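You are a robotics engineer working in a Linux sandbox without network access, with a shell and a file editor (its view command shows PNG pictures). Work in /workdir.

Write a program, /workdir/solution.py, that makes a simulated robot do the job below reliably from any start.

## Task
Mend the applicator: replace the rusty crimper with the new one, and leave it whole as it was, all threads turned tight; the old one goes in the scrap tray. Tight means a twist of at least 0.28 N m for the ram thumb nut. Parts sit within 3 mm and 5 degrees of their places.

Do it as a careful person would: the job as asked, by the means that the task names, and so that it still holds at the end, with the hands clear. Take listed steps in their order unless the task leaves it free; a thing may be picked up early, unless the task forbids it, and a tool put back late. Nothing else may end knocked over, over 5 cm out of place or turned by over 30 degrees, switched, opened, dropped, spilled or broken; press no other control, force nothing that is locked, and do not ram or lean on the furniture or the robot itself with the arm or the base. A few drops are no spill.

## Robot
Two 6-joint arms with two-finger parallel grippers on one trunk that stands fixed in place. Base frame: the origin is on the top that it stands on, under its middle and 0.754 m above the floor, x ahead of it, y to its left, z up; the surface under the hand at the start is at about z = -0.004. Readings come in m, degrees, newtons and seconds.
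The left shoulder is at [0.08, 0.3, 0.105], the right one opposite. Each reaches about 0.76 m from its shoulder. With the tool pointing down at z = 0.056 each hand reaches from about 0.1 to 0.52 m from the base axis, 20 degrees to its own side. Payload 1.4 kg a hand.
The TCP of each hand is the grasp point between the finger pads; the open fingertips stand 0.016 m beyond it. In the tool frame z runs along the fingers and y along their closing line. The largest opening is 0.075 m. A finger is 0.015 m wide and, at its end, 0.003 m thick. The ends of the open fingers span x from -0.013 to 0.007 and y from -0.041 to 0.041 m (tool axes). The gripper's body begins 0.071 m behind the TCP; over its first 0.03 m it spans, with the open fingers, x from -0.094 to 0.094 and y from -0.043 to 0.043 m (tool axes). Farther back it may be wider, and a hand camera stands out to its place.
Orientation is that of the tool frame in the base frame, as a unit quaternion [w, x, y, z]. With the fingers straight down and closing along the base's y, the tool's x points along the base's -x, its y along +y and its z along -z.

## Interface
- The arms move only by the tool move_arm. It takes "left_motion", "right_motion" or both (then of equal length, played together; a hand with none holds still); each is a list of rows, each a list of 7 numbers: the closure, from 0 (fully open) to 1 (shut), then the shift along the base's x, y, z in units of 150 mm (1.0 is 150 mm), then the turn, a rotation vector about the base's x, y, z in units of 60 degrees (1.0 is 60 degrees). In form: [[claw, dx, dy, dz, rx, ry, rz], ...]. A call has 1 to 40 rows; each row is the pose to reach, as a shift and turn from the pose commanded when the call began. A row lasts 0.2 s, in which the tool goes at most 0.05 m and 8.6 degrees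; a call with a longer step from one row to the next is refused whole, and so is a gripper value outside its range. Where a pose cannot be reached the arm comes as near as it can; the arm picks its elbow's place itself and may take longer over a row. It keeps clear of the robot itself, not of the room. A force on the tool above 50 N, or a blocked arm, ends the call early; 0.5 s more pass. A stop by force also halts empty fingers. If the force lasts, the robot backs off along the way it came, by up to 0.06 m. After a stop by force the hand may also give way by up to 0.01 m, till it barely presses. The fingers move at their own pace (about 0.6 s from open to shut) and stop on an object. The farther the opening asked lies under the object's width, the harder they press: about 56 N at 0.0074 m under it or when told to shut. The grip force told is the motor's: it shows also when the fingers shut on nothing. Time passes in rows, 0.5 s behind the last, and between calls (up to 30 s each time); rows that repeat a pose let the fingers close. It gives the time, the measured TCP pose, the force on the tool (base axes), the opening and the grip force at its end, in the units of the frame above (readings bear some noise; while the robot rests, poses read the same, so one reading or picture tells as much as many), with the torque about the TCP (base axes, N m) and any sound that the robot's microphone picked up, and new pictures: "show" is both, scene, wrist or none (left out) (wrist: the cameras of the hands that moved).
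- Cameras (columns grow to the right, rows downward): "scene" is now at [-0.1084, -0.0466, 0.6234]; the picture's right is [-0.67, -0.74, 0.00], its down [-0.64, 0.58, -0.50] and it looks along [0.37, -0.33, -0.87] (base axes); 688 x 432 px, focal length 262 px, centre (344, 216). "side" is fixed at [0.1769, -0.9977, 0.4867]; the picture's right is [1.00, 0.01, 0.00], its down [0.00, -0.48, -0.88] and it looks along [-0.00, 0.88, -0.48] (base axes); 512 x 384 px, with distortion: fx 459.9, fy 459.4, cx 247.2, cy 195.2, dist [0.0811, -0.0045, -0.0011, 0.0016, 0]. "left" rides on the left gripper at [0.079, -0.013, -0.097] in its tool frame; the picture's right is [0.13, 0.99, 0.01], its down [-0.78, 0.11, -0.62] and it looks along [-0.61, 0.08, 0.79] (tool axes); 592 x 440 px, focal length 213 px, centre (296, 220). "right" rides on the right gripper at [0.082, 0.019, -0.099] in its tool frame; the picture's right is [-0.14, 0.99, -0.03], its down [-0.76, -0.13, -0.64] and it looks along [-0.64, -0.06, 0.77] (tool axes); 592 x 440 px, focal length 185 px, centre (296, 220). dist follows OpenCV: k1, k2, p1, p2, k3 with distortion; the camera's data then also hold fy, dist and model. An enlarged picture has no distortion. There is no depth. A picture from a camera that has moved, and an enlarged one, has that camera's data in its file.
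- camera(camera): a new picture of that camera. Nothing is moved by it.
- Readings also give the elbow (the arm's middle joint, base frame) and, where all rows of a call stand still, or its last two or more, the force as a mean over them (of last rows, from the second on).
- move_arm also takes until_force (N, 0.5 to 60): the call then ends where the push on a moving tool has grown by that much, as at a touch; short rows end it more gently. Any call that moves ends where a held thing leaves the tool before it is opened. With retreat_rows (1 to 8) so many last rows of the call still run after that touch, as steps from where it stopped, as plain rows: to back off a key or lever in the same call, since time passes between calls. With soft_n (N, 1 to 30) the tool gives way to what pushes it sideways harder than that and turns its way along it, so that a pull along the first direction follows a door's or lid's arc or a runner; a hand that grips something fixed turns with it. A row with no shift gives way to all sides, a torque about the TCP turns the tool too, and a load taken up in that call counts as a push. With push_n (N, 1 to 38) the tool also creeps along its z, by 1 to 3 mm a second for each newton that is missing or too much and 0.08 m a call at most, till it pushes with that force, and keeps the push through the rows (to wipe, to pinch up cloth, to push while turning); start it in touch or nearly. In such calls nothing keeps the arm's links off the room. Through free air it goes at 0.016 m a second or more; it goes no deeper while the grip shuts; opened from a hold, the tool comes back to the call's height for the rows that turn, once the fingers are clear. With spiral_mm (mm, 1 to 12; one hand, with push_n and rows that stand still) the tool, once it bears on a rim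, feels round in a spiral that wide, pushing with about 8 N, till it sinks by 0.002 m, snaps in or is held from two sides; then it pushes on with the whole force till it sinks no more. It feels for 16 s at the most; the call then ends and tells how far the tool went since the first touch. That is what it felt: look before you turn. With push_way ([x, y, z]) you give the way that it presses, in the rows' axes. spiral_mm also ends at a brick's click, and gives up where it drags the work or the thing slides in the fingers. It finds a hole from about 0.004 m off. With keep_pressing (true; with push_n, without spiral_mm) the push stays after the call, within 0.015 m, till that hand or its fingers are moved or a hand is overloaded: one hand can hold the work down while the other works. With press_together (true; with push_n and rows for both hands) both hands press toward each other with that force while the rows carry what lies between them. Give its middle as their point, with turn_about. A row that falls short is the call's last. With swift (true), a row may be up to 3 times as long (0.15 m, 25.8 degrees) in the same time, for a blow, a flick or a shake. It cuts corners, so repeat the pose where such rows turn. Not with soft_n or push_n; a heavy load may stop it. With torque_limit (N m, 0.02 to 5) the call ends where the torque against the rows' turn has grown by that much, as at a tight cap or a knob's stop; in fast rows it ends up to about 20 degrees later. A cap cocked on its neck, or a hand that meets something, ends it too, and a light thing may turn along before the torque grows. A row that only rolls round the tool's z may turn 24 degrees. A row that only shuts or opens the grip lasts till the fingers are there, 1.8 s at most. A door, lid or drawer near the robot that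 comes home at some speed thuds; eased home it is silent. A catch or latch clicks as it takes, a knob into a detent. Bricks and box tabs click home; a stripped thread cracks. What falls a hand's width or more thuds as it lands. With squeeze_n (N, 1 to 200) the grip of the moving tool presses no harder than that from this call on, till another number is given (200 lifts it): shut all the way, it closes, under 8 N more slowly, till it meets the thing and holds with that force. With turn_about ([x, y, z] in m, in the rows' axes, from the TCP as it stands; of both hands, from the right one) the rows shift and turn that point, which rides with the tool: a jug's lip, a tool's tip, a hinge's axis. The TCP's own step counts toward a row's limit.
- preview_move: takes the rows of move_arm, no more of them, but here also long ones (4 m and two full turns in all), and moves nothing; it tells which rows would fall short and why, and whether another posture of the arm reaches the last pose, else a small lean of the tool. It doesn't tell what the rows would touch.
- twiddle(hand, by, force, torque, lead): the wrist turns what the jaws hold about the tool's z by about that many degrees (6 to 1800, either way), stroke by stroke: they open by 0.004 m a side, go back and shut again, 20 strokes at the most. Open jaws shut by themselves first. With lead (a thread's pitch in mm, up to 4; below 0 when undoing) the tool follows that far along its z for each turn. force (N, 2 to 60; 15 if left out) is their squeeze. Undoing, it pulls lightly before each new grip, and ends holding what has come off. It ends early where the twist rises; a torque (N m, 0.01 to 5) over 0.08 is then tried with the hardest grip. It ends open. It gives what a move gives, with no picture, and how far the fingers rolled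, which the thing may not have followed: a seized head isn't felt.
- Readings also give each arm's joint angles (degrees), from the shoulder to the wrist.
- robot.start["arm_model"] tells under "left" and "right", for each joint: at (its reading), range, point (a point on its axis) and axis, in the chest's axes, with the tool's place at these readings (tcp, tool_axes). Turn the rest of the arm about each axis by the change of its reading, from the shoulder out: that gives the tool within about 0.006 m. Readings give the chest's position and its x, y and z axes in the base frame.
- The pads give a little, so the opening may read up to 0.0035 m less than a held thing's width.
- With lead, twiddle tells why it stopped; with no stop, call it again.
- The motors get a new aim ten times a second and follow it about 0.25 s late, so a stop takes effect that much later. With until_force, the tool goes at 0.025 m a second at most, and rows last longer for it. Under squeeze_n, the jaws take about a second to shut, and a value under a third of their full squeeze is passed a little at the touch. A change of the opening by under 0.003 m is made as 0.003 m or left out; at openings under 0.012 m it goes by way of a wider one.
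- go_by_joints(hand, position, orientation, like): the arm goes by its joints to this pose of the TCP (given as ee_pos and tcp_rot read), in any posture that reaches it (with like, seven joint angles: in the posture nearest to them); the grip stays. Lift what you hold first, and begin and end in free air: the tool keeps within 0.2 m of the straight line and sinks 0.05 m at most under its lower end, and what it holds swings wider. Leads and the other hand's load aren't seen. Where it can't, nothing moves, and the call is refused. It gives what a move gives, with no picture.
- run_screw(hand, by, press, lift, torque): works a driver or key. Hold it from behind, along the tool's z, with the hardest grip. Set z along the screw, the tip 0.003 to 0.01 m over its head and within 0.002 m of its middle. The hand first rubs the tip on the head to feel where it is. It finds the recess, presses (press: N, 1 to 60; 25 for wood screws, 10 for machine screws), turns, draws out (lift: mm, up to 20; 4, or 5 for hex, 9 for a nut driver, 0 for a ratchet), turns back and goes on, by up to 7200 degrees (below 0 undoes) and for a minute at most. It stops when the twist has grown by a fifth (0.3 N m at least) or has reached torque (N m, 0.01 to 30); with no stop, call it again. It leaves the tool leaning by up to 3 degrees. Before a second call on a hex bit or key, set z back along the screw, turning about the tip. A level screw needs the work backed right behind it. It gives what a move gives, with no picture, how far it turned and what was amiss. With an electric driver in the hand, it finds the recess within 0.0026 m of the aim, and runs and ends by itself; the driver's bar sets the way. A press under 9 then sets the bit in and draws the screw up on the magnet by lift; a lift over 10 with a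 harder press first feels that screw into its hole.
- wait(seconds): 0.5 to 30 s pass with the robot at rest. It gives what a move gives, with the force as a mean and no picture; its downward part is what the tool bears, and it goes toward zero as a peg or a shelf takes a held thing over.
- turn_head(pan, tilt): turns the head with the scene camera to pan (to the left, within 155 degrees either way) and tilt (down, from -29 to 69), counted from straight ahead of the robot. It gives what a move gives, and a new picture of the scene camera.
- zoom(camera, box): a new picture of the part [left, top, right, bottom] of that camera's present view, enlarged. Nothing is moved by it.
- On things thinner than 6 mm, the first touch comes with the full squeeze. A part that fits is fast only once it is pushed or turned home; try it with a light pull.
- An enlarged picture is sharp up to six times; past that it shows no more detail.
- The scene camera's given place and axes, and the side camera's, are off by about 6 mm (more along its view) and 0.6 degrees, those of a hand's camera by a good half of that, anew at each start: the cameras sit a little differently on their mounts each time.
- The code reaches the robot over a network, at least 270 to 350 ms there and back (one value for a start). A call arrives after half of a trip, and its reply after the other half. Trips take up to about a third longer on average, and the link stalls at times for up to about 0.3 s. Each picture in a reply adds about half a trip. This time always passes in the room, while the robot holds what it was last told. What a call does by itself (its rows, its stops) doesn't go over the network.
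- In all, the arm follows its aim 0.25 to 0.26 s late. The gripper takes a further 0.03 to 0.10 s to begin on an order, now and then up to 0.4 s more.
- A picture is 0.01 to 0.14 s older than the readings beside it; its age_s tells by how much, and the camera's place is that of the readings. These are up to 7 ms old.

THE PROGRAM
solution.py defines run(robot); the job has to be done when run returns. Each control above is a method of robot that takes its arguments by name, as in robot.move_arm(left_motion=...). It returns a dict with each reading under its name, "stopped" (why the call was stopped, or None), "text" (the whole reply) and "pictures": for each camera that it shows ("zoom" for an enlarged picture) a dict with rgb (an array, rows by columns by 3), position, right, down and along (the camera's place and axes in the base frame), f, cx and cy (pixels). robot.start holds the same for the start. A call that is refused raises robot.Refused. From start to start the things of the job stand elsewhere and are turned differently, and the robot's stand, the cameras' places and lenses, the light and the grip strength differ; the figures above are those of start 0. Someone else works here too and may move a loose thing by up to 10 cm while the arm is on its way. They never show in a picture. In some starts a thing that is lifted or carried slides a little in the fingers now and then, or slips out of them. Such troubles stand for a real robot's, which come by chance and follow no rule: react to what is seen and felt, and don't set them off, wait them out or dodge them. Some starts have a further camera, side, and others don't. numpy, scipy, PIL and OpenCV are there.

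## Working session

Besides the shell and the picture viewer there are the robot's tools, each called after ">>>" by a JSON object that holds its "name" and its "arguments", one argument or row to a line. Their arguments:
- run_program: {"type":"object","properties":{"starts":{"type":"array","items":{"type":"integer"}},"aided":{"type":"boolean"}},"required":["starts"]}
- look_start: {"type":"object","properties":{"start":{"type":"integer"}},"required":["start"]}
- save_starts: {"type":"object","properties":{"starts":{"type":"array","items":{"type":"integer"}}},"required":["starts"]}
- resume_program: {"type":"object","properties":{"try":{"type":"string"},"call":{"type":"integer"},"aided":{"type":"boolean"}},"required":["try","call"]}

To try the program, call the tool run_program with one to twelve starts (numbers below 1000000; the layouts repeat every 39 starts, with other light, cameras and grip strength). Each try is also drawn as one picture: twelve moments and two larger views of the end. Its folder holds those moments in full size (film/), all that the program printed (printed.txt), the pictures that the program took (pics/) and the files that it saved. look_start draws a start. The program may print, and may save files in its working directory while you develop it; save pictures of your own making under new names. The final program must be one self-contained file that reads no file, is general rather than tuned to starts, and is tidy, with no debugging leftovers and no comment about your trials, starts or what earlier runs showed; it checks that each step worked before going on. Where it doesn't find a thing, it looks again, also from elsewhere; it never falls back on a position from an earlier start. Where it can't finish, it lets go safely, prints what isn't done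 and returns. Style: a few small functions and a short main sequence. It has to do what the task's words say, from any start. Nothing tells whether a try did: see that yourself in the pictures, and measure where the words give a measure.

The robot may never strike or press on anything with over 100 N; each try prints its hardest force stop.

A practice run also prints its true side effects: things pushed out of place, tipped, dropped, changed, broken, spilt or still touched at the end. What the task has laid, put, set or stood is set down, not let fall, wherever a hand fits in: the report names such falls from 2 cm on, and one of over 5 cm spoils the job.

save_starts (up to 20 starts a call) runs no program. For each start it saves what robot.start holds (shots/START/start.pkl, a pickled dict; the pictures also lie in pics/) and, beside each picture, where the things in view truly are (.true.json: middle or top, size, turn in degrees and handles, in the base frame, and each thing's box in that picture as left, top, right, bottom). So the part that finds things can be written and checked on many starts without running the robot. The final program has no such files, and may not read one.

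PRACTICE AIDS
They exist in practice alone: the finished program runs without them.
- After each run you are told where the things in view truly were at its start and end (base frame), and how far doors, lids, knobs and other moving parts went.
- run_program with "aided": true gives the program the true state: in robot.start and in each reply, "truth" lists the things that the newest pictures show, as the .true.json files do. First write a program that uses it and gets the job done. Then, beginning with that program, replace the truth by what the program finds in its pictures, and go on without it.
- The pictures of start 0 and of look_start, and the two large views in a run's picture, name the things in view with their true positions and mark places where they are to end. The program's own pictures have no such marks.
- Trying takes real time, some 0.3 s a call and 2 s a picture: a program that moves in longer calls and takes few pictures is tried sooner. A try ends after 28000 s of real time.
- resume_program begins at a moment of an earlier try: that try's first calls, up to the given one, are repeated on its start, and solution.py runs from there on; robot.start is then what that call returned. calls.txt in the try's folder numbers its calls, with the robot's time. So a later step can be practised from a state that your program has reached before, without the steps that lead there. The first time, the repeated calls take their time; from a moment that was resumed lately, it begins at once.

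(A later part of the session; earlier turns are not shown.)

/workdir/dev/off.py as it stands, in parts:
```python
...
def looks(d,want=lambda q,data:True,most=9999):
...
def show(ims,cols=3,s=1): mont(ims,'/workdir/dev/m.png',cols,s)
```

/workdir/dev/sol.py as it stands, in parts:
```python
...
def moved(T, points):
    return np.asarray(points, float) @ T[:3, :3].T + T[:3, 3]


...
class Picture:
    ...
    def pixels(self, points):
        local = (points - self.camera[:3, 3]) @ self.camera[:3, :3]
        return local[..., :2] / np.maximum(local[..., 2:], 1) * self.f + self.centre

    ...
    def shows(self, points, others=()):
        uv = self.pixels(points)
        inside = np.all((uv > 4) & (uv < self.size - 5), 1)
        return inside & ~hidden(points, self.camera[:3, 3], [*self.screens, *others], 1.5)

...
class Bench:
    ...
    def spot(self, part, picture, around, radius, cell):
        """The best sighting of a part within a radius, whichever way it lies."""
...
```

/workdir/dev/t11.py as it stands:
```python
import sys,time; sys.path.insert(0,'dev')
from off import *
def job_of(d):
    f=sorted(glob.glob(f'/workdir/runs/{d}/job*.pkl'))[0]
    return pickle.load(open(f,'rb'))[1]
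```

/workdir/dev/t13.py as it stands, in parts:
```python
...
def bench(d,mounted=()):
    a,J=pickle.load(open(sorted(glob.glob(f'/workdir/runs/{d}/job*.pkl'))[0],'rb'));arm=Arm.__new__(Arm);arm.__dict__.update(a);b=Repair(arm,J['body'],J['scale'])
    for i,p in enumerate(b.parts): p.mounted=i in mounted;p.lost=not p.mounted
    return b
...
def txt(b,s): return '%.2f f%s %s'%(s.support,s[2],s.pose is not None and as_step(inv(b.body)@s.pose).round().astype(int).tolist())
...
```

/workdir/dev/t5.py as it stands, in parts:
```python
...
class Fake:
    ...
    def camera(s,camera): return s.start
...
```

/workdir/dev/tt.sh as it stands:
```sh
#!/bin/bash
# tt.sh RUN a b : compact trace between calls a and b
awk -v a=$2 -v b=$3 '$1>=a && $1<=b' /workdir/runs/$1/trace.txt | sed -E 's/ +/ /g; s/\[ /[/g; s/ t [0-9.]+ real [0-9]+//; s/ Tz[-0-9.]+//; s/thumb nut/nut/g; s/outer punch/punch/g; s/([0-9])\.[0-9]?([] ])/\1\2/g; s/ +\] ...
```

```bash
cd /workdir/dev; cat > t36.py <<'E'
from t13 import *
d='036_start1022';b=bench(d,range(1,6));part=b.parts[0];at=moved(b.body,[(278,94,10)]);ims=[]
for p in looks(d,lambda q,c:152<q['n']<330 and c['f']>300 and c['f']<400,60):
    if not p.shows(at)[0]: continue
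    s=b.spot(part,p,moved(b.body,(280,140,6)),72,1.8);print(p.n,int(norm(at-p.camera[:3,3])),txt(b,s))
    u,v=p.pixels(at)[0].astype(int);im=cv2.copyMakeBorder(p.rgb,50,50,50,50,0)[v:v+100,u:u+100];im=cv2.resize(im,(200,200));cv2.putText(im,str(p.n),(2,12),0,.45,(255,0,255),1);ims.append(im)
show(ims,8)
E
python t36.py
```

```text
171 429 0.00 fNone False
175 429 0.00 fNone False
177 429 0.00 fNone False
183 445 0.36 f3 [200, 176, 1, 0, 0, -131]
187 445 0.00 fNone False
238 468 0.00 fNone False
287 468 0.49 f3 [199, 174, 1, -1, 1, 78]
300 468 0.53 f3 [199, 174, 1, -1, 1, 79]
310 447 0.37 f3 [204, 174, 1, 0, 0, -131]
314 447 0.36 f3 [204, 174, 1, 0, 0, -129]
```

View /workdir/dev/m.png

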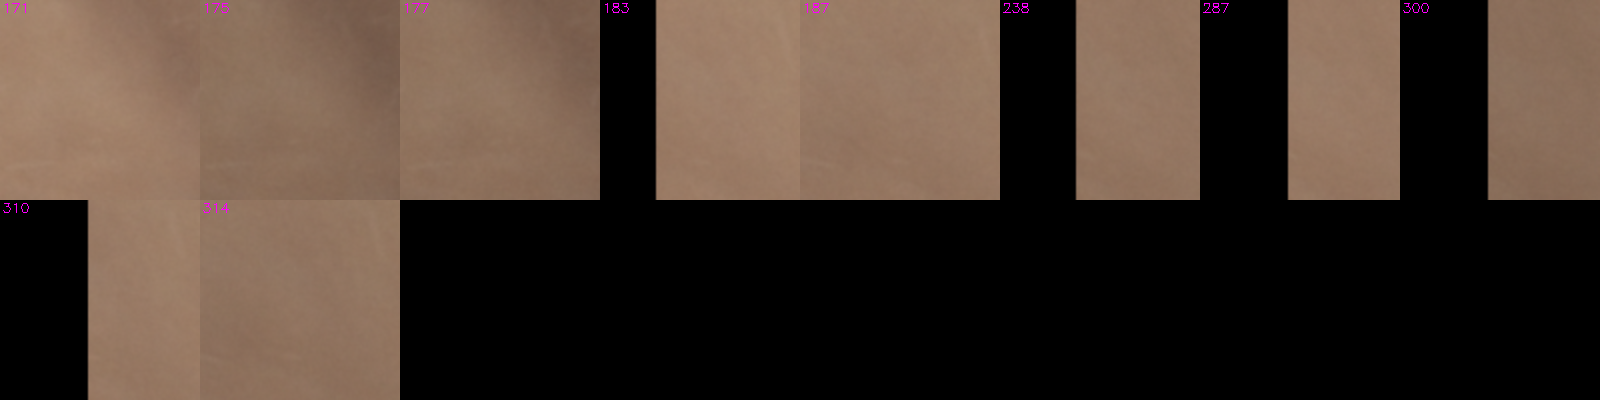

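```bash
cd /workdir/dev; sed -i 's/152<q\[.n.\]<330/645<q["n"]<830/' t36.py; python t36.py; ./tt.sh 036_start1022 645 1000 | grep 'r40.*\[2[5-9][0-9] ' | head
```

```text
695 445 0.39 f1 [219, 215, 1, 0, 0, -122]
699 445 0.38 f1 [219, 215, 1, 0, 0, -122]
727 468 0.53 f3 [202, 175, 1, -2, 3, 86]
737 429 0.35 f0 [200, 167, 1, 0, 0, 0]
741 429 0.00 fNone False
743 429 0.00 fNone False
786 456 0.67 f0 [200, 167, 1, 0, 0, 0]
792 456 0.48 f3 [202, 176, 1, -1, 1, 89]
 960 spot nut r40 0.36 face 3 [271 -255 1 -0 -0 -30]
 963 spot nut r40 0.44 face 1 [296 -242 1 0 0 -86]
 992 spot nut r40 0.43 face 1 [284 -238 1 0 0 -95]
```

View /workdir/dev/m.png

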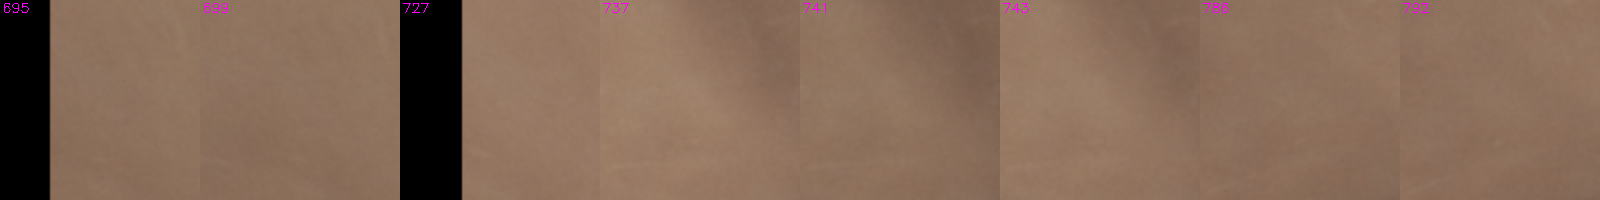

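```bash
cd /workdir/dev; python - <<'E'
from t13 import *
d='036_start1022';b=bench(d);f0=b.arm.lens['f'];ims=[]
P=looks(d,lambda q,c:645<q['n']<830 and abs(c['f']-f0)<1,60);seen=[]
for p in P:
    if any(norm(p.camera[:3,3]-s)<70 for s in seen): continue
    seen.append(p.camera[:3,3]);im=p.rgb[:330].copy();cv2.putText(im,str(p.n),(2,12),0,.45,(255,0,255),1);ims.append(im)
show(ims[:6],3)
E
./tt.sh 036_start1022 636 670 | grep -v 'r72\|confirm' | head -20
```

```text
 640 slide [-0 0 -0 -0 0 -0] F[0 0 -1] gap23.8
 641 slide [-0 -0 0 0 0 -0] F[-0 0 -2] gap23.8
 643 DROPPED nut 55
 645 > lay_aside nut
 645 > find nut
 650 spot nut r40 0.40 face 2 [-1 -28 9 -0 -0 0]
 651 spot nut r40 0.48 face 0 [-64 21 14 -2 12 0]
 652 spot nut r40 0.51 face 0 [-38 5 78 0 -0 172]
 654 spot nut r40 0.43 face 3 [222 -274 1 -0 -3 -13]
 655 spot nut r40 0.51 face 0 [4 -28 9 -0 0 172]
 656 spot nut r40 0.47 face 2 [15 -3 56 -0 0 174]
 658 spot nut r40 0.23 face 0 [-58 38 19 -21 -91 146]
 659 spot nut r40 0.85 face 0 [4 18 62 10 -78 158]
 662 spot nut r40 0.55 face 0 [11 3 66 -0 -0 -179]
 665 spot nut r40 0.53 face 0 [35 6 78 -0 -0 -179]
 668 spot nut r40 0.41 face 0 [24 -6 61 0 0 -179]
 669 spot nut r40 0.39 face 2 [5 1 64 10 50 138]
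```

View /workdir/dev/m.png

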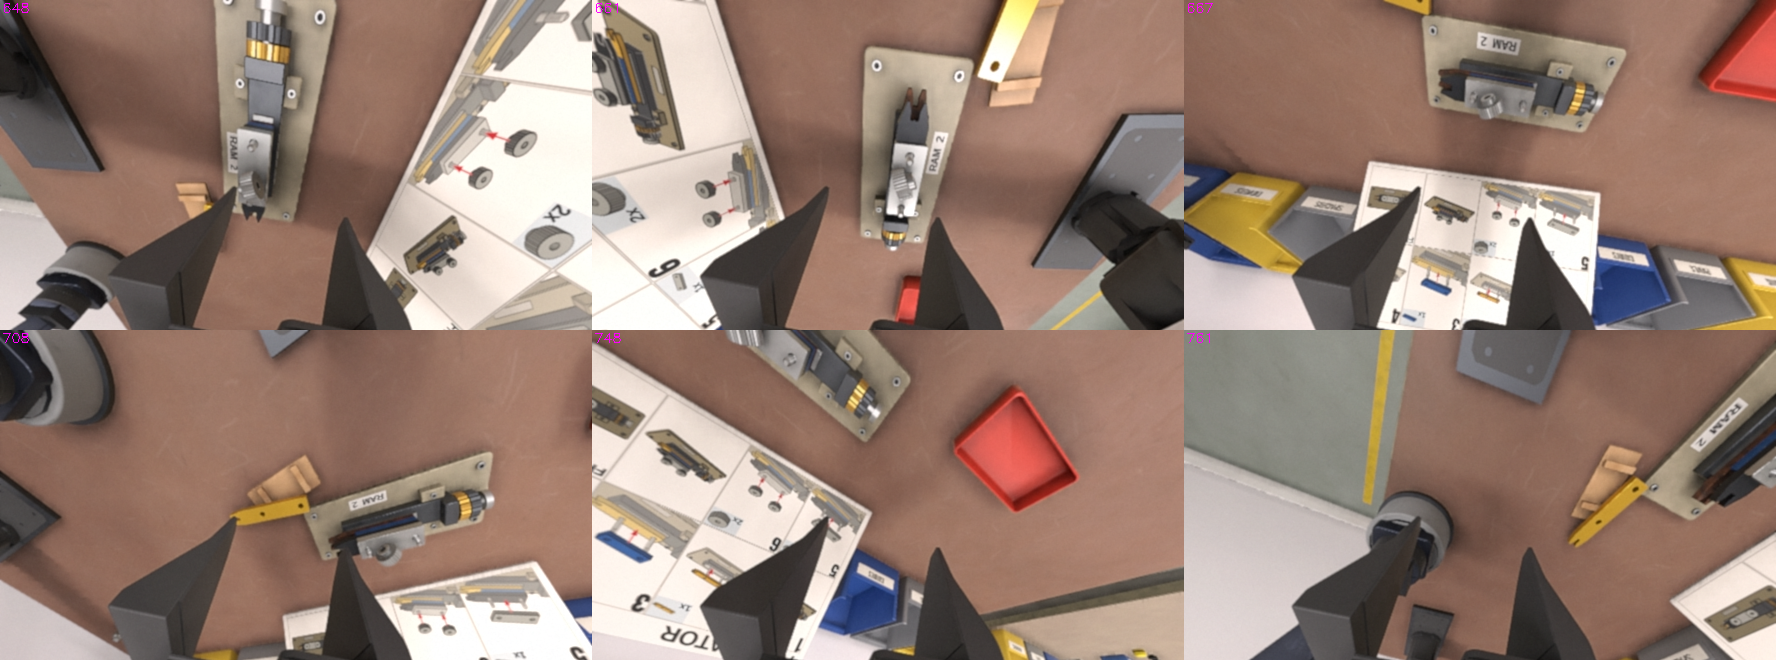

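```bash
cd /workdir; wc -l dev/sol.py; sed -n 1,330p dev/sol.py
```

```text
1361 dev/sol.py
"""Mend the applicator: change its rusty crimper for the new one.

Lengths are in mm and angles in degrees; a pose is a 4 x 4 matrix. The hand's
camera finds everything by fitting the things' edges to its pictures.
"""
from collections import namedtuple
from contextlib import suppress
from itertools import islice, product

import cv2
import numpy as np
from numpy.linalg import inv, norm
from scipy.optimize import least_squares
from scipy.spatial import ConvexHull
from scipy.spatial.transform import Rotation


class Trouble(Exception):
    """A step did not work."""


# ---------------------------------------------------------------- poses

def pose(shift=(0, 0, 0), turn=(0, 0, 0)):
    T = np.eye(4)
    T[:3, :3] = cv2.Rodrigues(np.radians(np.array(turn, float)))[0]
    T[:3, 3] = shift
    return T


def level(place, yaw=0):
    return pose(place, (0, 0, yaw))


def step(x):
    return pose(x[:3], x[3:])


def as_step(T):
    return np.r_[T[:3, 3], Rotation.from_matrix(T[:3, :3]).as_rotvec(degrees=True)]


def difference(A, B):
    """Shift and turn, in base axes, that lead from pose B to pose A."""
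    return np.r_[A[:3, 3] - B[:3, 3], as_step(A @ inv(B))[3:]]


def moved(T, points):
    return np.asarray(points, float) @ T[:3, :3].T + T[:3, 3]


def raised(T, by):
    return pose((0, 0, by)) @ T


def heading(T):
    return np.degrees(np.arctan2(T[1, 0], T[0, 0]))


def tilt(T):
    return np.degrees(np.arccos(min(1, abs(T[2, 2]))))


def apart(A, B):
    return norm(A[:2, 3] - B[:2, 3])


def nearest(poses, T):
    return int(np.argmin([norm(difference(other, T)) for other in poses]))


def between(A, B, pace, turn):
    """Even steps from pose A to pose B."""
    way = difference(B, A)
    n = int(max(norm(way[:3]) / pace, norm(way[3:]) / turn)) + 1
    return [pose(A[:3, 3] + way[:3] * t, way[3:] * t) @ pose(-A[:3, 3]) @ A for t in np.arange(1, n + 1) / n]


def pointing_down(place, yaw):
    """The hand with its fingers down and its camera toward yaw."""
    return level(place, yaw) @ pose(turn=(180, 0, 0))


# ---------------------------------------------------------------- shapes
# An edge sample is a point, a tangent and a sign that tells whether the inner
# side is the brighter (1), the darker (-1) or either (0). Solids are convex.

Shape = namedtuple("Shape", "edges solids")
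SEAT, THICK, STUD_X, STUD_TOP, FINGERTIP = 30, 8, 25, 74.5, 14.7
NUT_HEIGHT, THREAD, PITCH, TRAY_FLOOR, TRAY_RIM = 15, 6, 1, 4, 27
NOTCH = 4    # the smallest step by which a nut is turned


def lines(corners, z=None, bright=0, gap=1.5, closed=True, most=99):
    corners = np.array([c if z is None else (*c, z) for c in corners], float)
    rows = []
    for a, b in zip(corners, np.roll(corners, -1, 0) if closed else corners[1:]):
        n = int(np.clip(norm(b - a) / gap, 1, most))
        rows += [[*(a + (b - a) * (i + .5) / n), *((b - a) / norm(b - a)), bright] for i in range(n)]
    return np.array(rows)


def ring(x, y, z, radius, bright=0, n=20):
    a = np.arange(n) * 2 * np.pi / n
    c, s, o = np.cos(a), np.sin(a), np.zeros(n)
    return np.c_[x + radius * c, y + radius * s, o + z, -s, c, o, o + bright]


def oblong(x0, x1, y0, y1):
    return [(x0, y0), (x1, y0), (x1, y1), (x0, y1)]


def prism(corners, z0, z1):
    return np.array([(c[0], c[1], z) for c in corners for z in (z0, z1)], float)


def sized(shape, scale):
    return Shape(shape.edges * ([scale] * 3 + [1] * 4), [s * scale for s in shape.solids])


def upset(shape, turn):
    """A shape turned so, and set on the table."""
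    T = pose(turn=turn) @ pose((0, 0, -shape.solids[0][:, 2].mean()))
    T = raised(T, -moved(T, np.vstack(shape.solids))[:, 2].min())
    points, tangents, signs = np.hsplit(shape.edges, [3, 6])
    return Shape(np.c_[moved(T, points), tangents @ T[:3, :3].T, signs], [moved(T, s) for s in shape.solids])


def plate_shape(width, nose, bore=3.5):
    """A flat part with two holes; nose is its outline's right half ahead of them."""
    half = [(-34, -width / 2)] + nose
    outline = half + [(x, -y) for x, y in half[::-1]]
    holes = [ring(x, 0, THICK, bore, n=24) for x in (-STUD_X, STUD_X)]
    return Shape(np.vstack([lines(outline, THICK, gap=1.1, most=18)] + holes), [prism(outline, 0, THICK)])


def wire_frame(plate):
    """A plate with the edges of all its sides."""
    across = [lines(pair, closed=False) for pair in plate.solids[0].reshape(-1, 2, 3)]
    return Shape(np.vstack([plate.edges, plate.edges * [1, 1, 0, 1, 1, 1, 1], *across]), plate.solids)


def finger_shape(gap):
    outline = [(-44, 1.9, -29.1), (-17.3, .1, 1), (-4.8, .1, 14.75), (5.85, .1, 14.6),
               (6.1, 2.8, 14.75), (6.45, 7.65, -12.95), (6.65, 26.7, -58.9)]
    knuckle = [(6.5, 0, -13), (6.5, 7.7, -13), (-30, 0, -13), (-30, 7.7, -13)]
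    solids = [np.vstack([knuckle, prism(oblong(-5, 6, 0, 2.8), 14, 14.7)]),
              np.vstack([knuckle, prism(oblong(-72, 6.7, 0, 27), -75, -59)])]
    edges = lines(outline, bright=1, gap=1, closed=False) + [0, gap / 2, 0, 0, 0, 0, 0]
    return Shape(np.vstack([edges, edges * [1, -1, 1, 1, -1, 1, -1]]),
                 [(s + [0, gap / 2, 0]) * [1, side, 1] for s in solids for side in (1, -1)])


BODY = Shape(
    np.vstack([lines([(-112, y), (82, y)], 9, gap=4, closed=False) for y in (-45, 45)]
              + [lines([(x, -37), (x, 37)], 9, gap=4, closed=False) for x in (-120, 90)]
              + [ring(x, y, 13.95, 2.05, -1) for x in (-108, 78) for y in (-34, 34)]
              + [ring(-58, y, 25.05, 1.6, -1) for y in (-21.5, 21.5)]
              + [lines(oblong(-12.05, 32.05, -38.5, -25.4), 10.1, 1),
                 lines(oblong(-77, -65, -14.1, 14.1), 38.3, gap=2.5)]),
    [prism(oblong(-120, 90, -45, 45), 0, 9), prism(oblong(-85, 48, -14, 14), 9, 26),
     prism(oblong(-70, -46, -29, 29), 9, 22), prism(oblong(-77, -65, -14, 14), 9, 38.3),
     prism(oblong(-116, -78, -17, 17), 9, 42)])
NUT = Shape(np.vstack([ring(0, 0, NUT_HEIGHT, 12.2, n=48), ring(0, 0, NUT_HEIGHT, 3.1, n=32)]),
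            [prism(ring(0, 0, 0, 12.5, n=12), 5, NUT_HEIGHT), prism(ring(0, 0, 0, 6.7, n=12), 0, 5)])
NUT_BELOW = Shape(np.vstack([ring(0, 0, 5, 12.2, n=40), ring(0, 0, 0, 6.55, n=40), ring(0, 0, 0, 3.35)]), NUT.solids)
NUT_KNURL = [lines(prism([tooth], 5, NUT_HEIGHT), gap=2, closed=False) for tooth in ring(0, 0, 0, 12.4, n=16)]
NUT_RIMS = [ring(0, 0, z, r, n=n) for z, r, n in
            ((NUT_HEIGHT, 12.2, 48), (NUT_HEIGHT, 3.1, 10), (5, 12.2, 40), (0, 6.55, 40), (0, 3.35, 10))]
NUT_BESIDE = Shape(np.vstack(NUT_RIMS + NUT_KNURL), NUT.solids)
STACK = Shape(np.zeros((0, 7)), [prism(oblong(-34, 68, -12, 12), SEAT, 54), prism(oblong(-37, 37, -13, 13), SEAT, 78)])
STUDS = Shape(np.zeros((0, 7)), [prism(ring(x, 0, 0, 2.5, n=8), SEAT, STUD_TOP) for x in (-STUD_X, STUD_X)])
CRIMPER = plate_shape(20, [(52, -10), (68, -7), (68, -3.8), (64, -2.5), (56.3, -1.8)])
SPACER = plate_shape(22, [(34, -11)])
PUNCH = plate_shape(24, [(46, -12), (62, -7.1), (62, -5.8), (58, -4.3), (49.8, -3.3)])
CLAMP = plate_shape(26, [(34, -13)])
TRAY = prism(oblong(-75, 75, -45, 45), 0, TRAY_RIM - TRAY_FLOOR)


# ---------------------------------------------------------------- vision

Match = namedtuple("Match", "pose support info")


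def hidden(points, eye, solids, margin):
    """Which points cannot be seen from eye for the solids, grown by margin."""
    out = np.zeros(len(points), bool)
    for solid in solids:
        planes = ConvexHull(solid).equations
        far = planes[:, :3] @ eye + planes[:, 3] - margin
        near = points @ planes[:, :3].T + planes[:, 3] - margin
        cross = near / (near - far + 1e-12)
        enter = np.where(near > 0, np.where(far < 0, cross, 2), 0).max(1)
        out |= enter < np.where((near <= 0) & (far > 0), cross, 1).min(1)
    return out


def camera_pose(data):
    T = pose(1000 * np.array(data["position"]))
    T[:3, :3] = Rotation.from_matrix(np.c_[data["right"], data["down"], data["along"]]).as_matrix()
    return T


def edge_maps(image):
    """How clear an edge there is at each pixel, for eight directions across it."""
    gx, gy = (cv2.Sobel(image, -1, *d, scale=.25) for d in ((1, 0), (0, 1)))
    maps = []
    for a in np.arange(8) * np.pi / 8:
        c, s = float(np.cos(a)), float(np.sin(a))
        across = norm(gx * c + gy * s, axis=2) - 1.5 * norm(gy * c - gx * s, axis=2)
        clear = np.clip((across / (image.mean(2) + 40) - .03) / .12, 0, 1)
        maps.append(cv2.GaussianBlur(cv2.dilate(clear, np.ones((3, 3))), (0, 0), 1))
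    return maps


class Picture:
    """A picture, the camera's true pose, and the solids that ride in front of it."""

    def __init__(self, data, camera, screens):
        self.image = cv2.GaussianBlur(data["rgb"].astype("f4"), (0, 0), .8)
        self.f, self.centre = data["f"], np.array([data["cx"], data["cy"]]) - .5
        self.size = np.array(self.image.shape[1::-1])
        self.told, self.camera, self.screens = camera_pose(data), camera, screens

    def pixels(self, points):
        local = (points - self.camera[:3, 3]) @ self.camera[:3, :3]
        return local[..., :2] / np.maximum(local[..., 2:], 1) * self.f + self.centre

    def colours(self, uv):
        return cv2.remap(self.image, uv.astype("f4"), None, cv2.INTER_LINEAR, borderMode=cv2.BORDER_REPLICATE)

    def shows(self, points, others=()):
        uv = self.pixels(points)
        inside = np.all((uv > 4) & (uv < self.size - 5), 1)
        return inside & ~hidden(points, self.camera[:3, 3], [*self.screens, *others], 1.5)

    def looks_onto(self, frame):
        """Whether a frame's x-y plane is seen from above, and not nearly edge on."""
        eye = moved(inv(frame), self.camera[:3, 3])
        return eye[2] > .38 * norm(eye)

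    def from_above(self, frame, grid):
        """The picture laid onto a frame's x-y plane (rows along y), and where that is valid."""
        uv = self.pixels(moved(frame, np.stack(np.broadcast_arrays(grid[None], grid[:, None], 0), -1)))
        clear = np.ones(self.image.shape[:2], "u1")
        for solid in self.screens:
            cv2.fillConvexPoly(clear, cv2.convexHull(self.pixels(solid).astype("i4")), 0)
        clear = cv2.erode(clear, np.ones((9, 9)), borderValue=0)
        return self.colours(uv), cv2.remap(clear, uv.astype("f4"), None, cv2.INTER_NEAREST) > 0

    def steps(self, uv, normal, bright, reach):
        """Where, and how clearly, the colour steps along each normal."""
        offsets = np.arange(-reach - 2, reach + 3.)
        line = uv[:, None] + offsets[:, None] * normal[:, None]
        side = (normal[:, ::-1] * [1, -1])[:, None]
        colour = sum(self.colours(line + k * side) for k in (-1, 0, 1)) / 3
        slope = colour[:, 2:] - colour[:, :-2]
        size = norm(slope, axis=2)
        a, b, c = size[:, :-2], size[:, 1:-1], size[:, 2:]
        peak = (b > a) & (b >= c) & (slope[:, 1:-1].sum(2) * bright[:, None] >= 0)
        where = offsets[2:-2] + np.clip((c - a) / np.maximum(4 * b - 2 * a - 2 * c, 1e-6), -.5, .5)
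        return where, peak * np.clip((b / (colour[:, 2:-2].mean(2) + 40) - .04) / .2, 0, 1)

    def facing(self, shape, at):
        """The edges that a shape does not hide itself."""
        return shape.edges[~hidden(shape.edges[:, :3], (inv(at) @ self.camera)[:3, 3], shape.solids, -.3)]

    def fit(self, shape, guess, spread, reach=3, others=(), share=0):
        """Draw a shape onto the edges within reach of it; spread is the guess's uncertainty.

        The support is the part of its edges in view that were met; at least this share counts as in view.
        """
        edges = self.facing(shape, guess)
        points = moved(guess, edges[:, :3])
        edges = edges[self.shows(points, others)]
        if len(edges) < .2 * len(shape.edges):
            return Match(guess, 0, None)

        def trace(x, ahead=0):
            return self.pixels(moved(guess @ step(x), edges[:, :3] + ahead * edges[:, 3:6]))

        x, rows, prior = np.zeros(6), np.arange(len(edges)), np.diag(1 / np.square(spread))
        widest = max(4, reach * self.f / norm(points.mean(0) - self.camera[:3, 3]))
        for span in np.geomspace(widest, 3, 4).round():
            uv = trace(x)
            normal = (trace(x, .1) - uv)[:, ::-1] * [1, -1]
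            normal /= norm(normal, axis=1, keepdims=True) + 1e-9
            where, strength = self.steps(uv, normal, edges[:, 6], span)
            J = np.array([((trace(x + .01 * e) - uv) * normal).sum(1) / .01 for e in np.eye(6)]).T
            start = x
            for width in span * np.array([.6, .5, .4, .3, .25, .25]):
                miss = where - (J @ (x - start))[:, None]
                weight = strength / (1 + (miss / width) ** 2) ** 2 / 2
                best = weight.argmax(1)
                miss, weight = miss[rows, best], weight[rows, best]
                info = J.T @ (J * weight[:, None])
                x = x + np.linalg.solve(info + prior, J.T @ (weight * miss) - prior @ x)
        met = (abs(miss) < 1.2) & (weight > .02)
        return Match(guess @ step(x), met.sum() / max(len(met), share * len(shape.edges)), info)

    def candidates(self, shape, poses, radius, cell, count):
        """Of these poses, shifted sideways by up to radius, those at which a shape meets the most edges."""
        eye, top = self.camera[:3, 3], np.median(moved(poses[0], shape.edges[:, :3])[:, 2])
        frame = pose((*poses[0][:2, 3], top))
        n, rim = int(radius / cell), int((norm(shape.edges[:, :3], axis=1).max() + 10) / cell)
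        image, valid = self.from_above(frame, cell * np.arange(-n - rim, n + rim + 1))
        if not valid[rim:-rim, rim:-rim].any():
            return []
        maps = [m * valid for m in edge_maps(image)]
        votes = np.zeros((len(poses), 2 * n + 1, 2 * n + 1), "f4")
        for at, tally in zip(poses, votes):
            edges = self.facing(shape, at)[::2]
            rays = [moved(at, edges[:, :3] + ahead * edges[:, 3:6]) - eye for ahead in (0, .1)]
            a, b = [(eye + ray * (top - eye[2]) / ray[:, 2:] - frame[:3, 3])[:, :2] for ray in rays]
            ways = (np.arctan2(*(b - a).T[::-1]) * 8 / np.pi + 4).round().astype(int) % 8
            for (u, v), way in zip(np.clip((a / cell).round().astype(int) + rim, 0, 2 * rim), ways):
                tally += maps[way][v:v + 2 * n + 1, u:u + 2 * n + 1]
            tally /= max(len(edges), len(shape.edges) / 4)
        best, found = votes.max(0), []
        while len(found) < count and best.max() > .25:
            v, u = np.unravel_index(best.argmax(), best.shape)
            found.append(pose(((u - n) * cell, (v - n) * cell, 0)) @ poses[votes[:, v, u].argmax()])
            cv2.circle(best, (int(u), int(v)), 6, 0, -1)
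        return found


def best_of(matches):
    return max(matches, key=lambda m: m.support, default=Match(None, 0, None))
```

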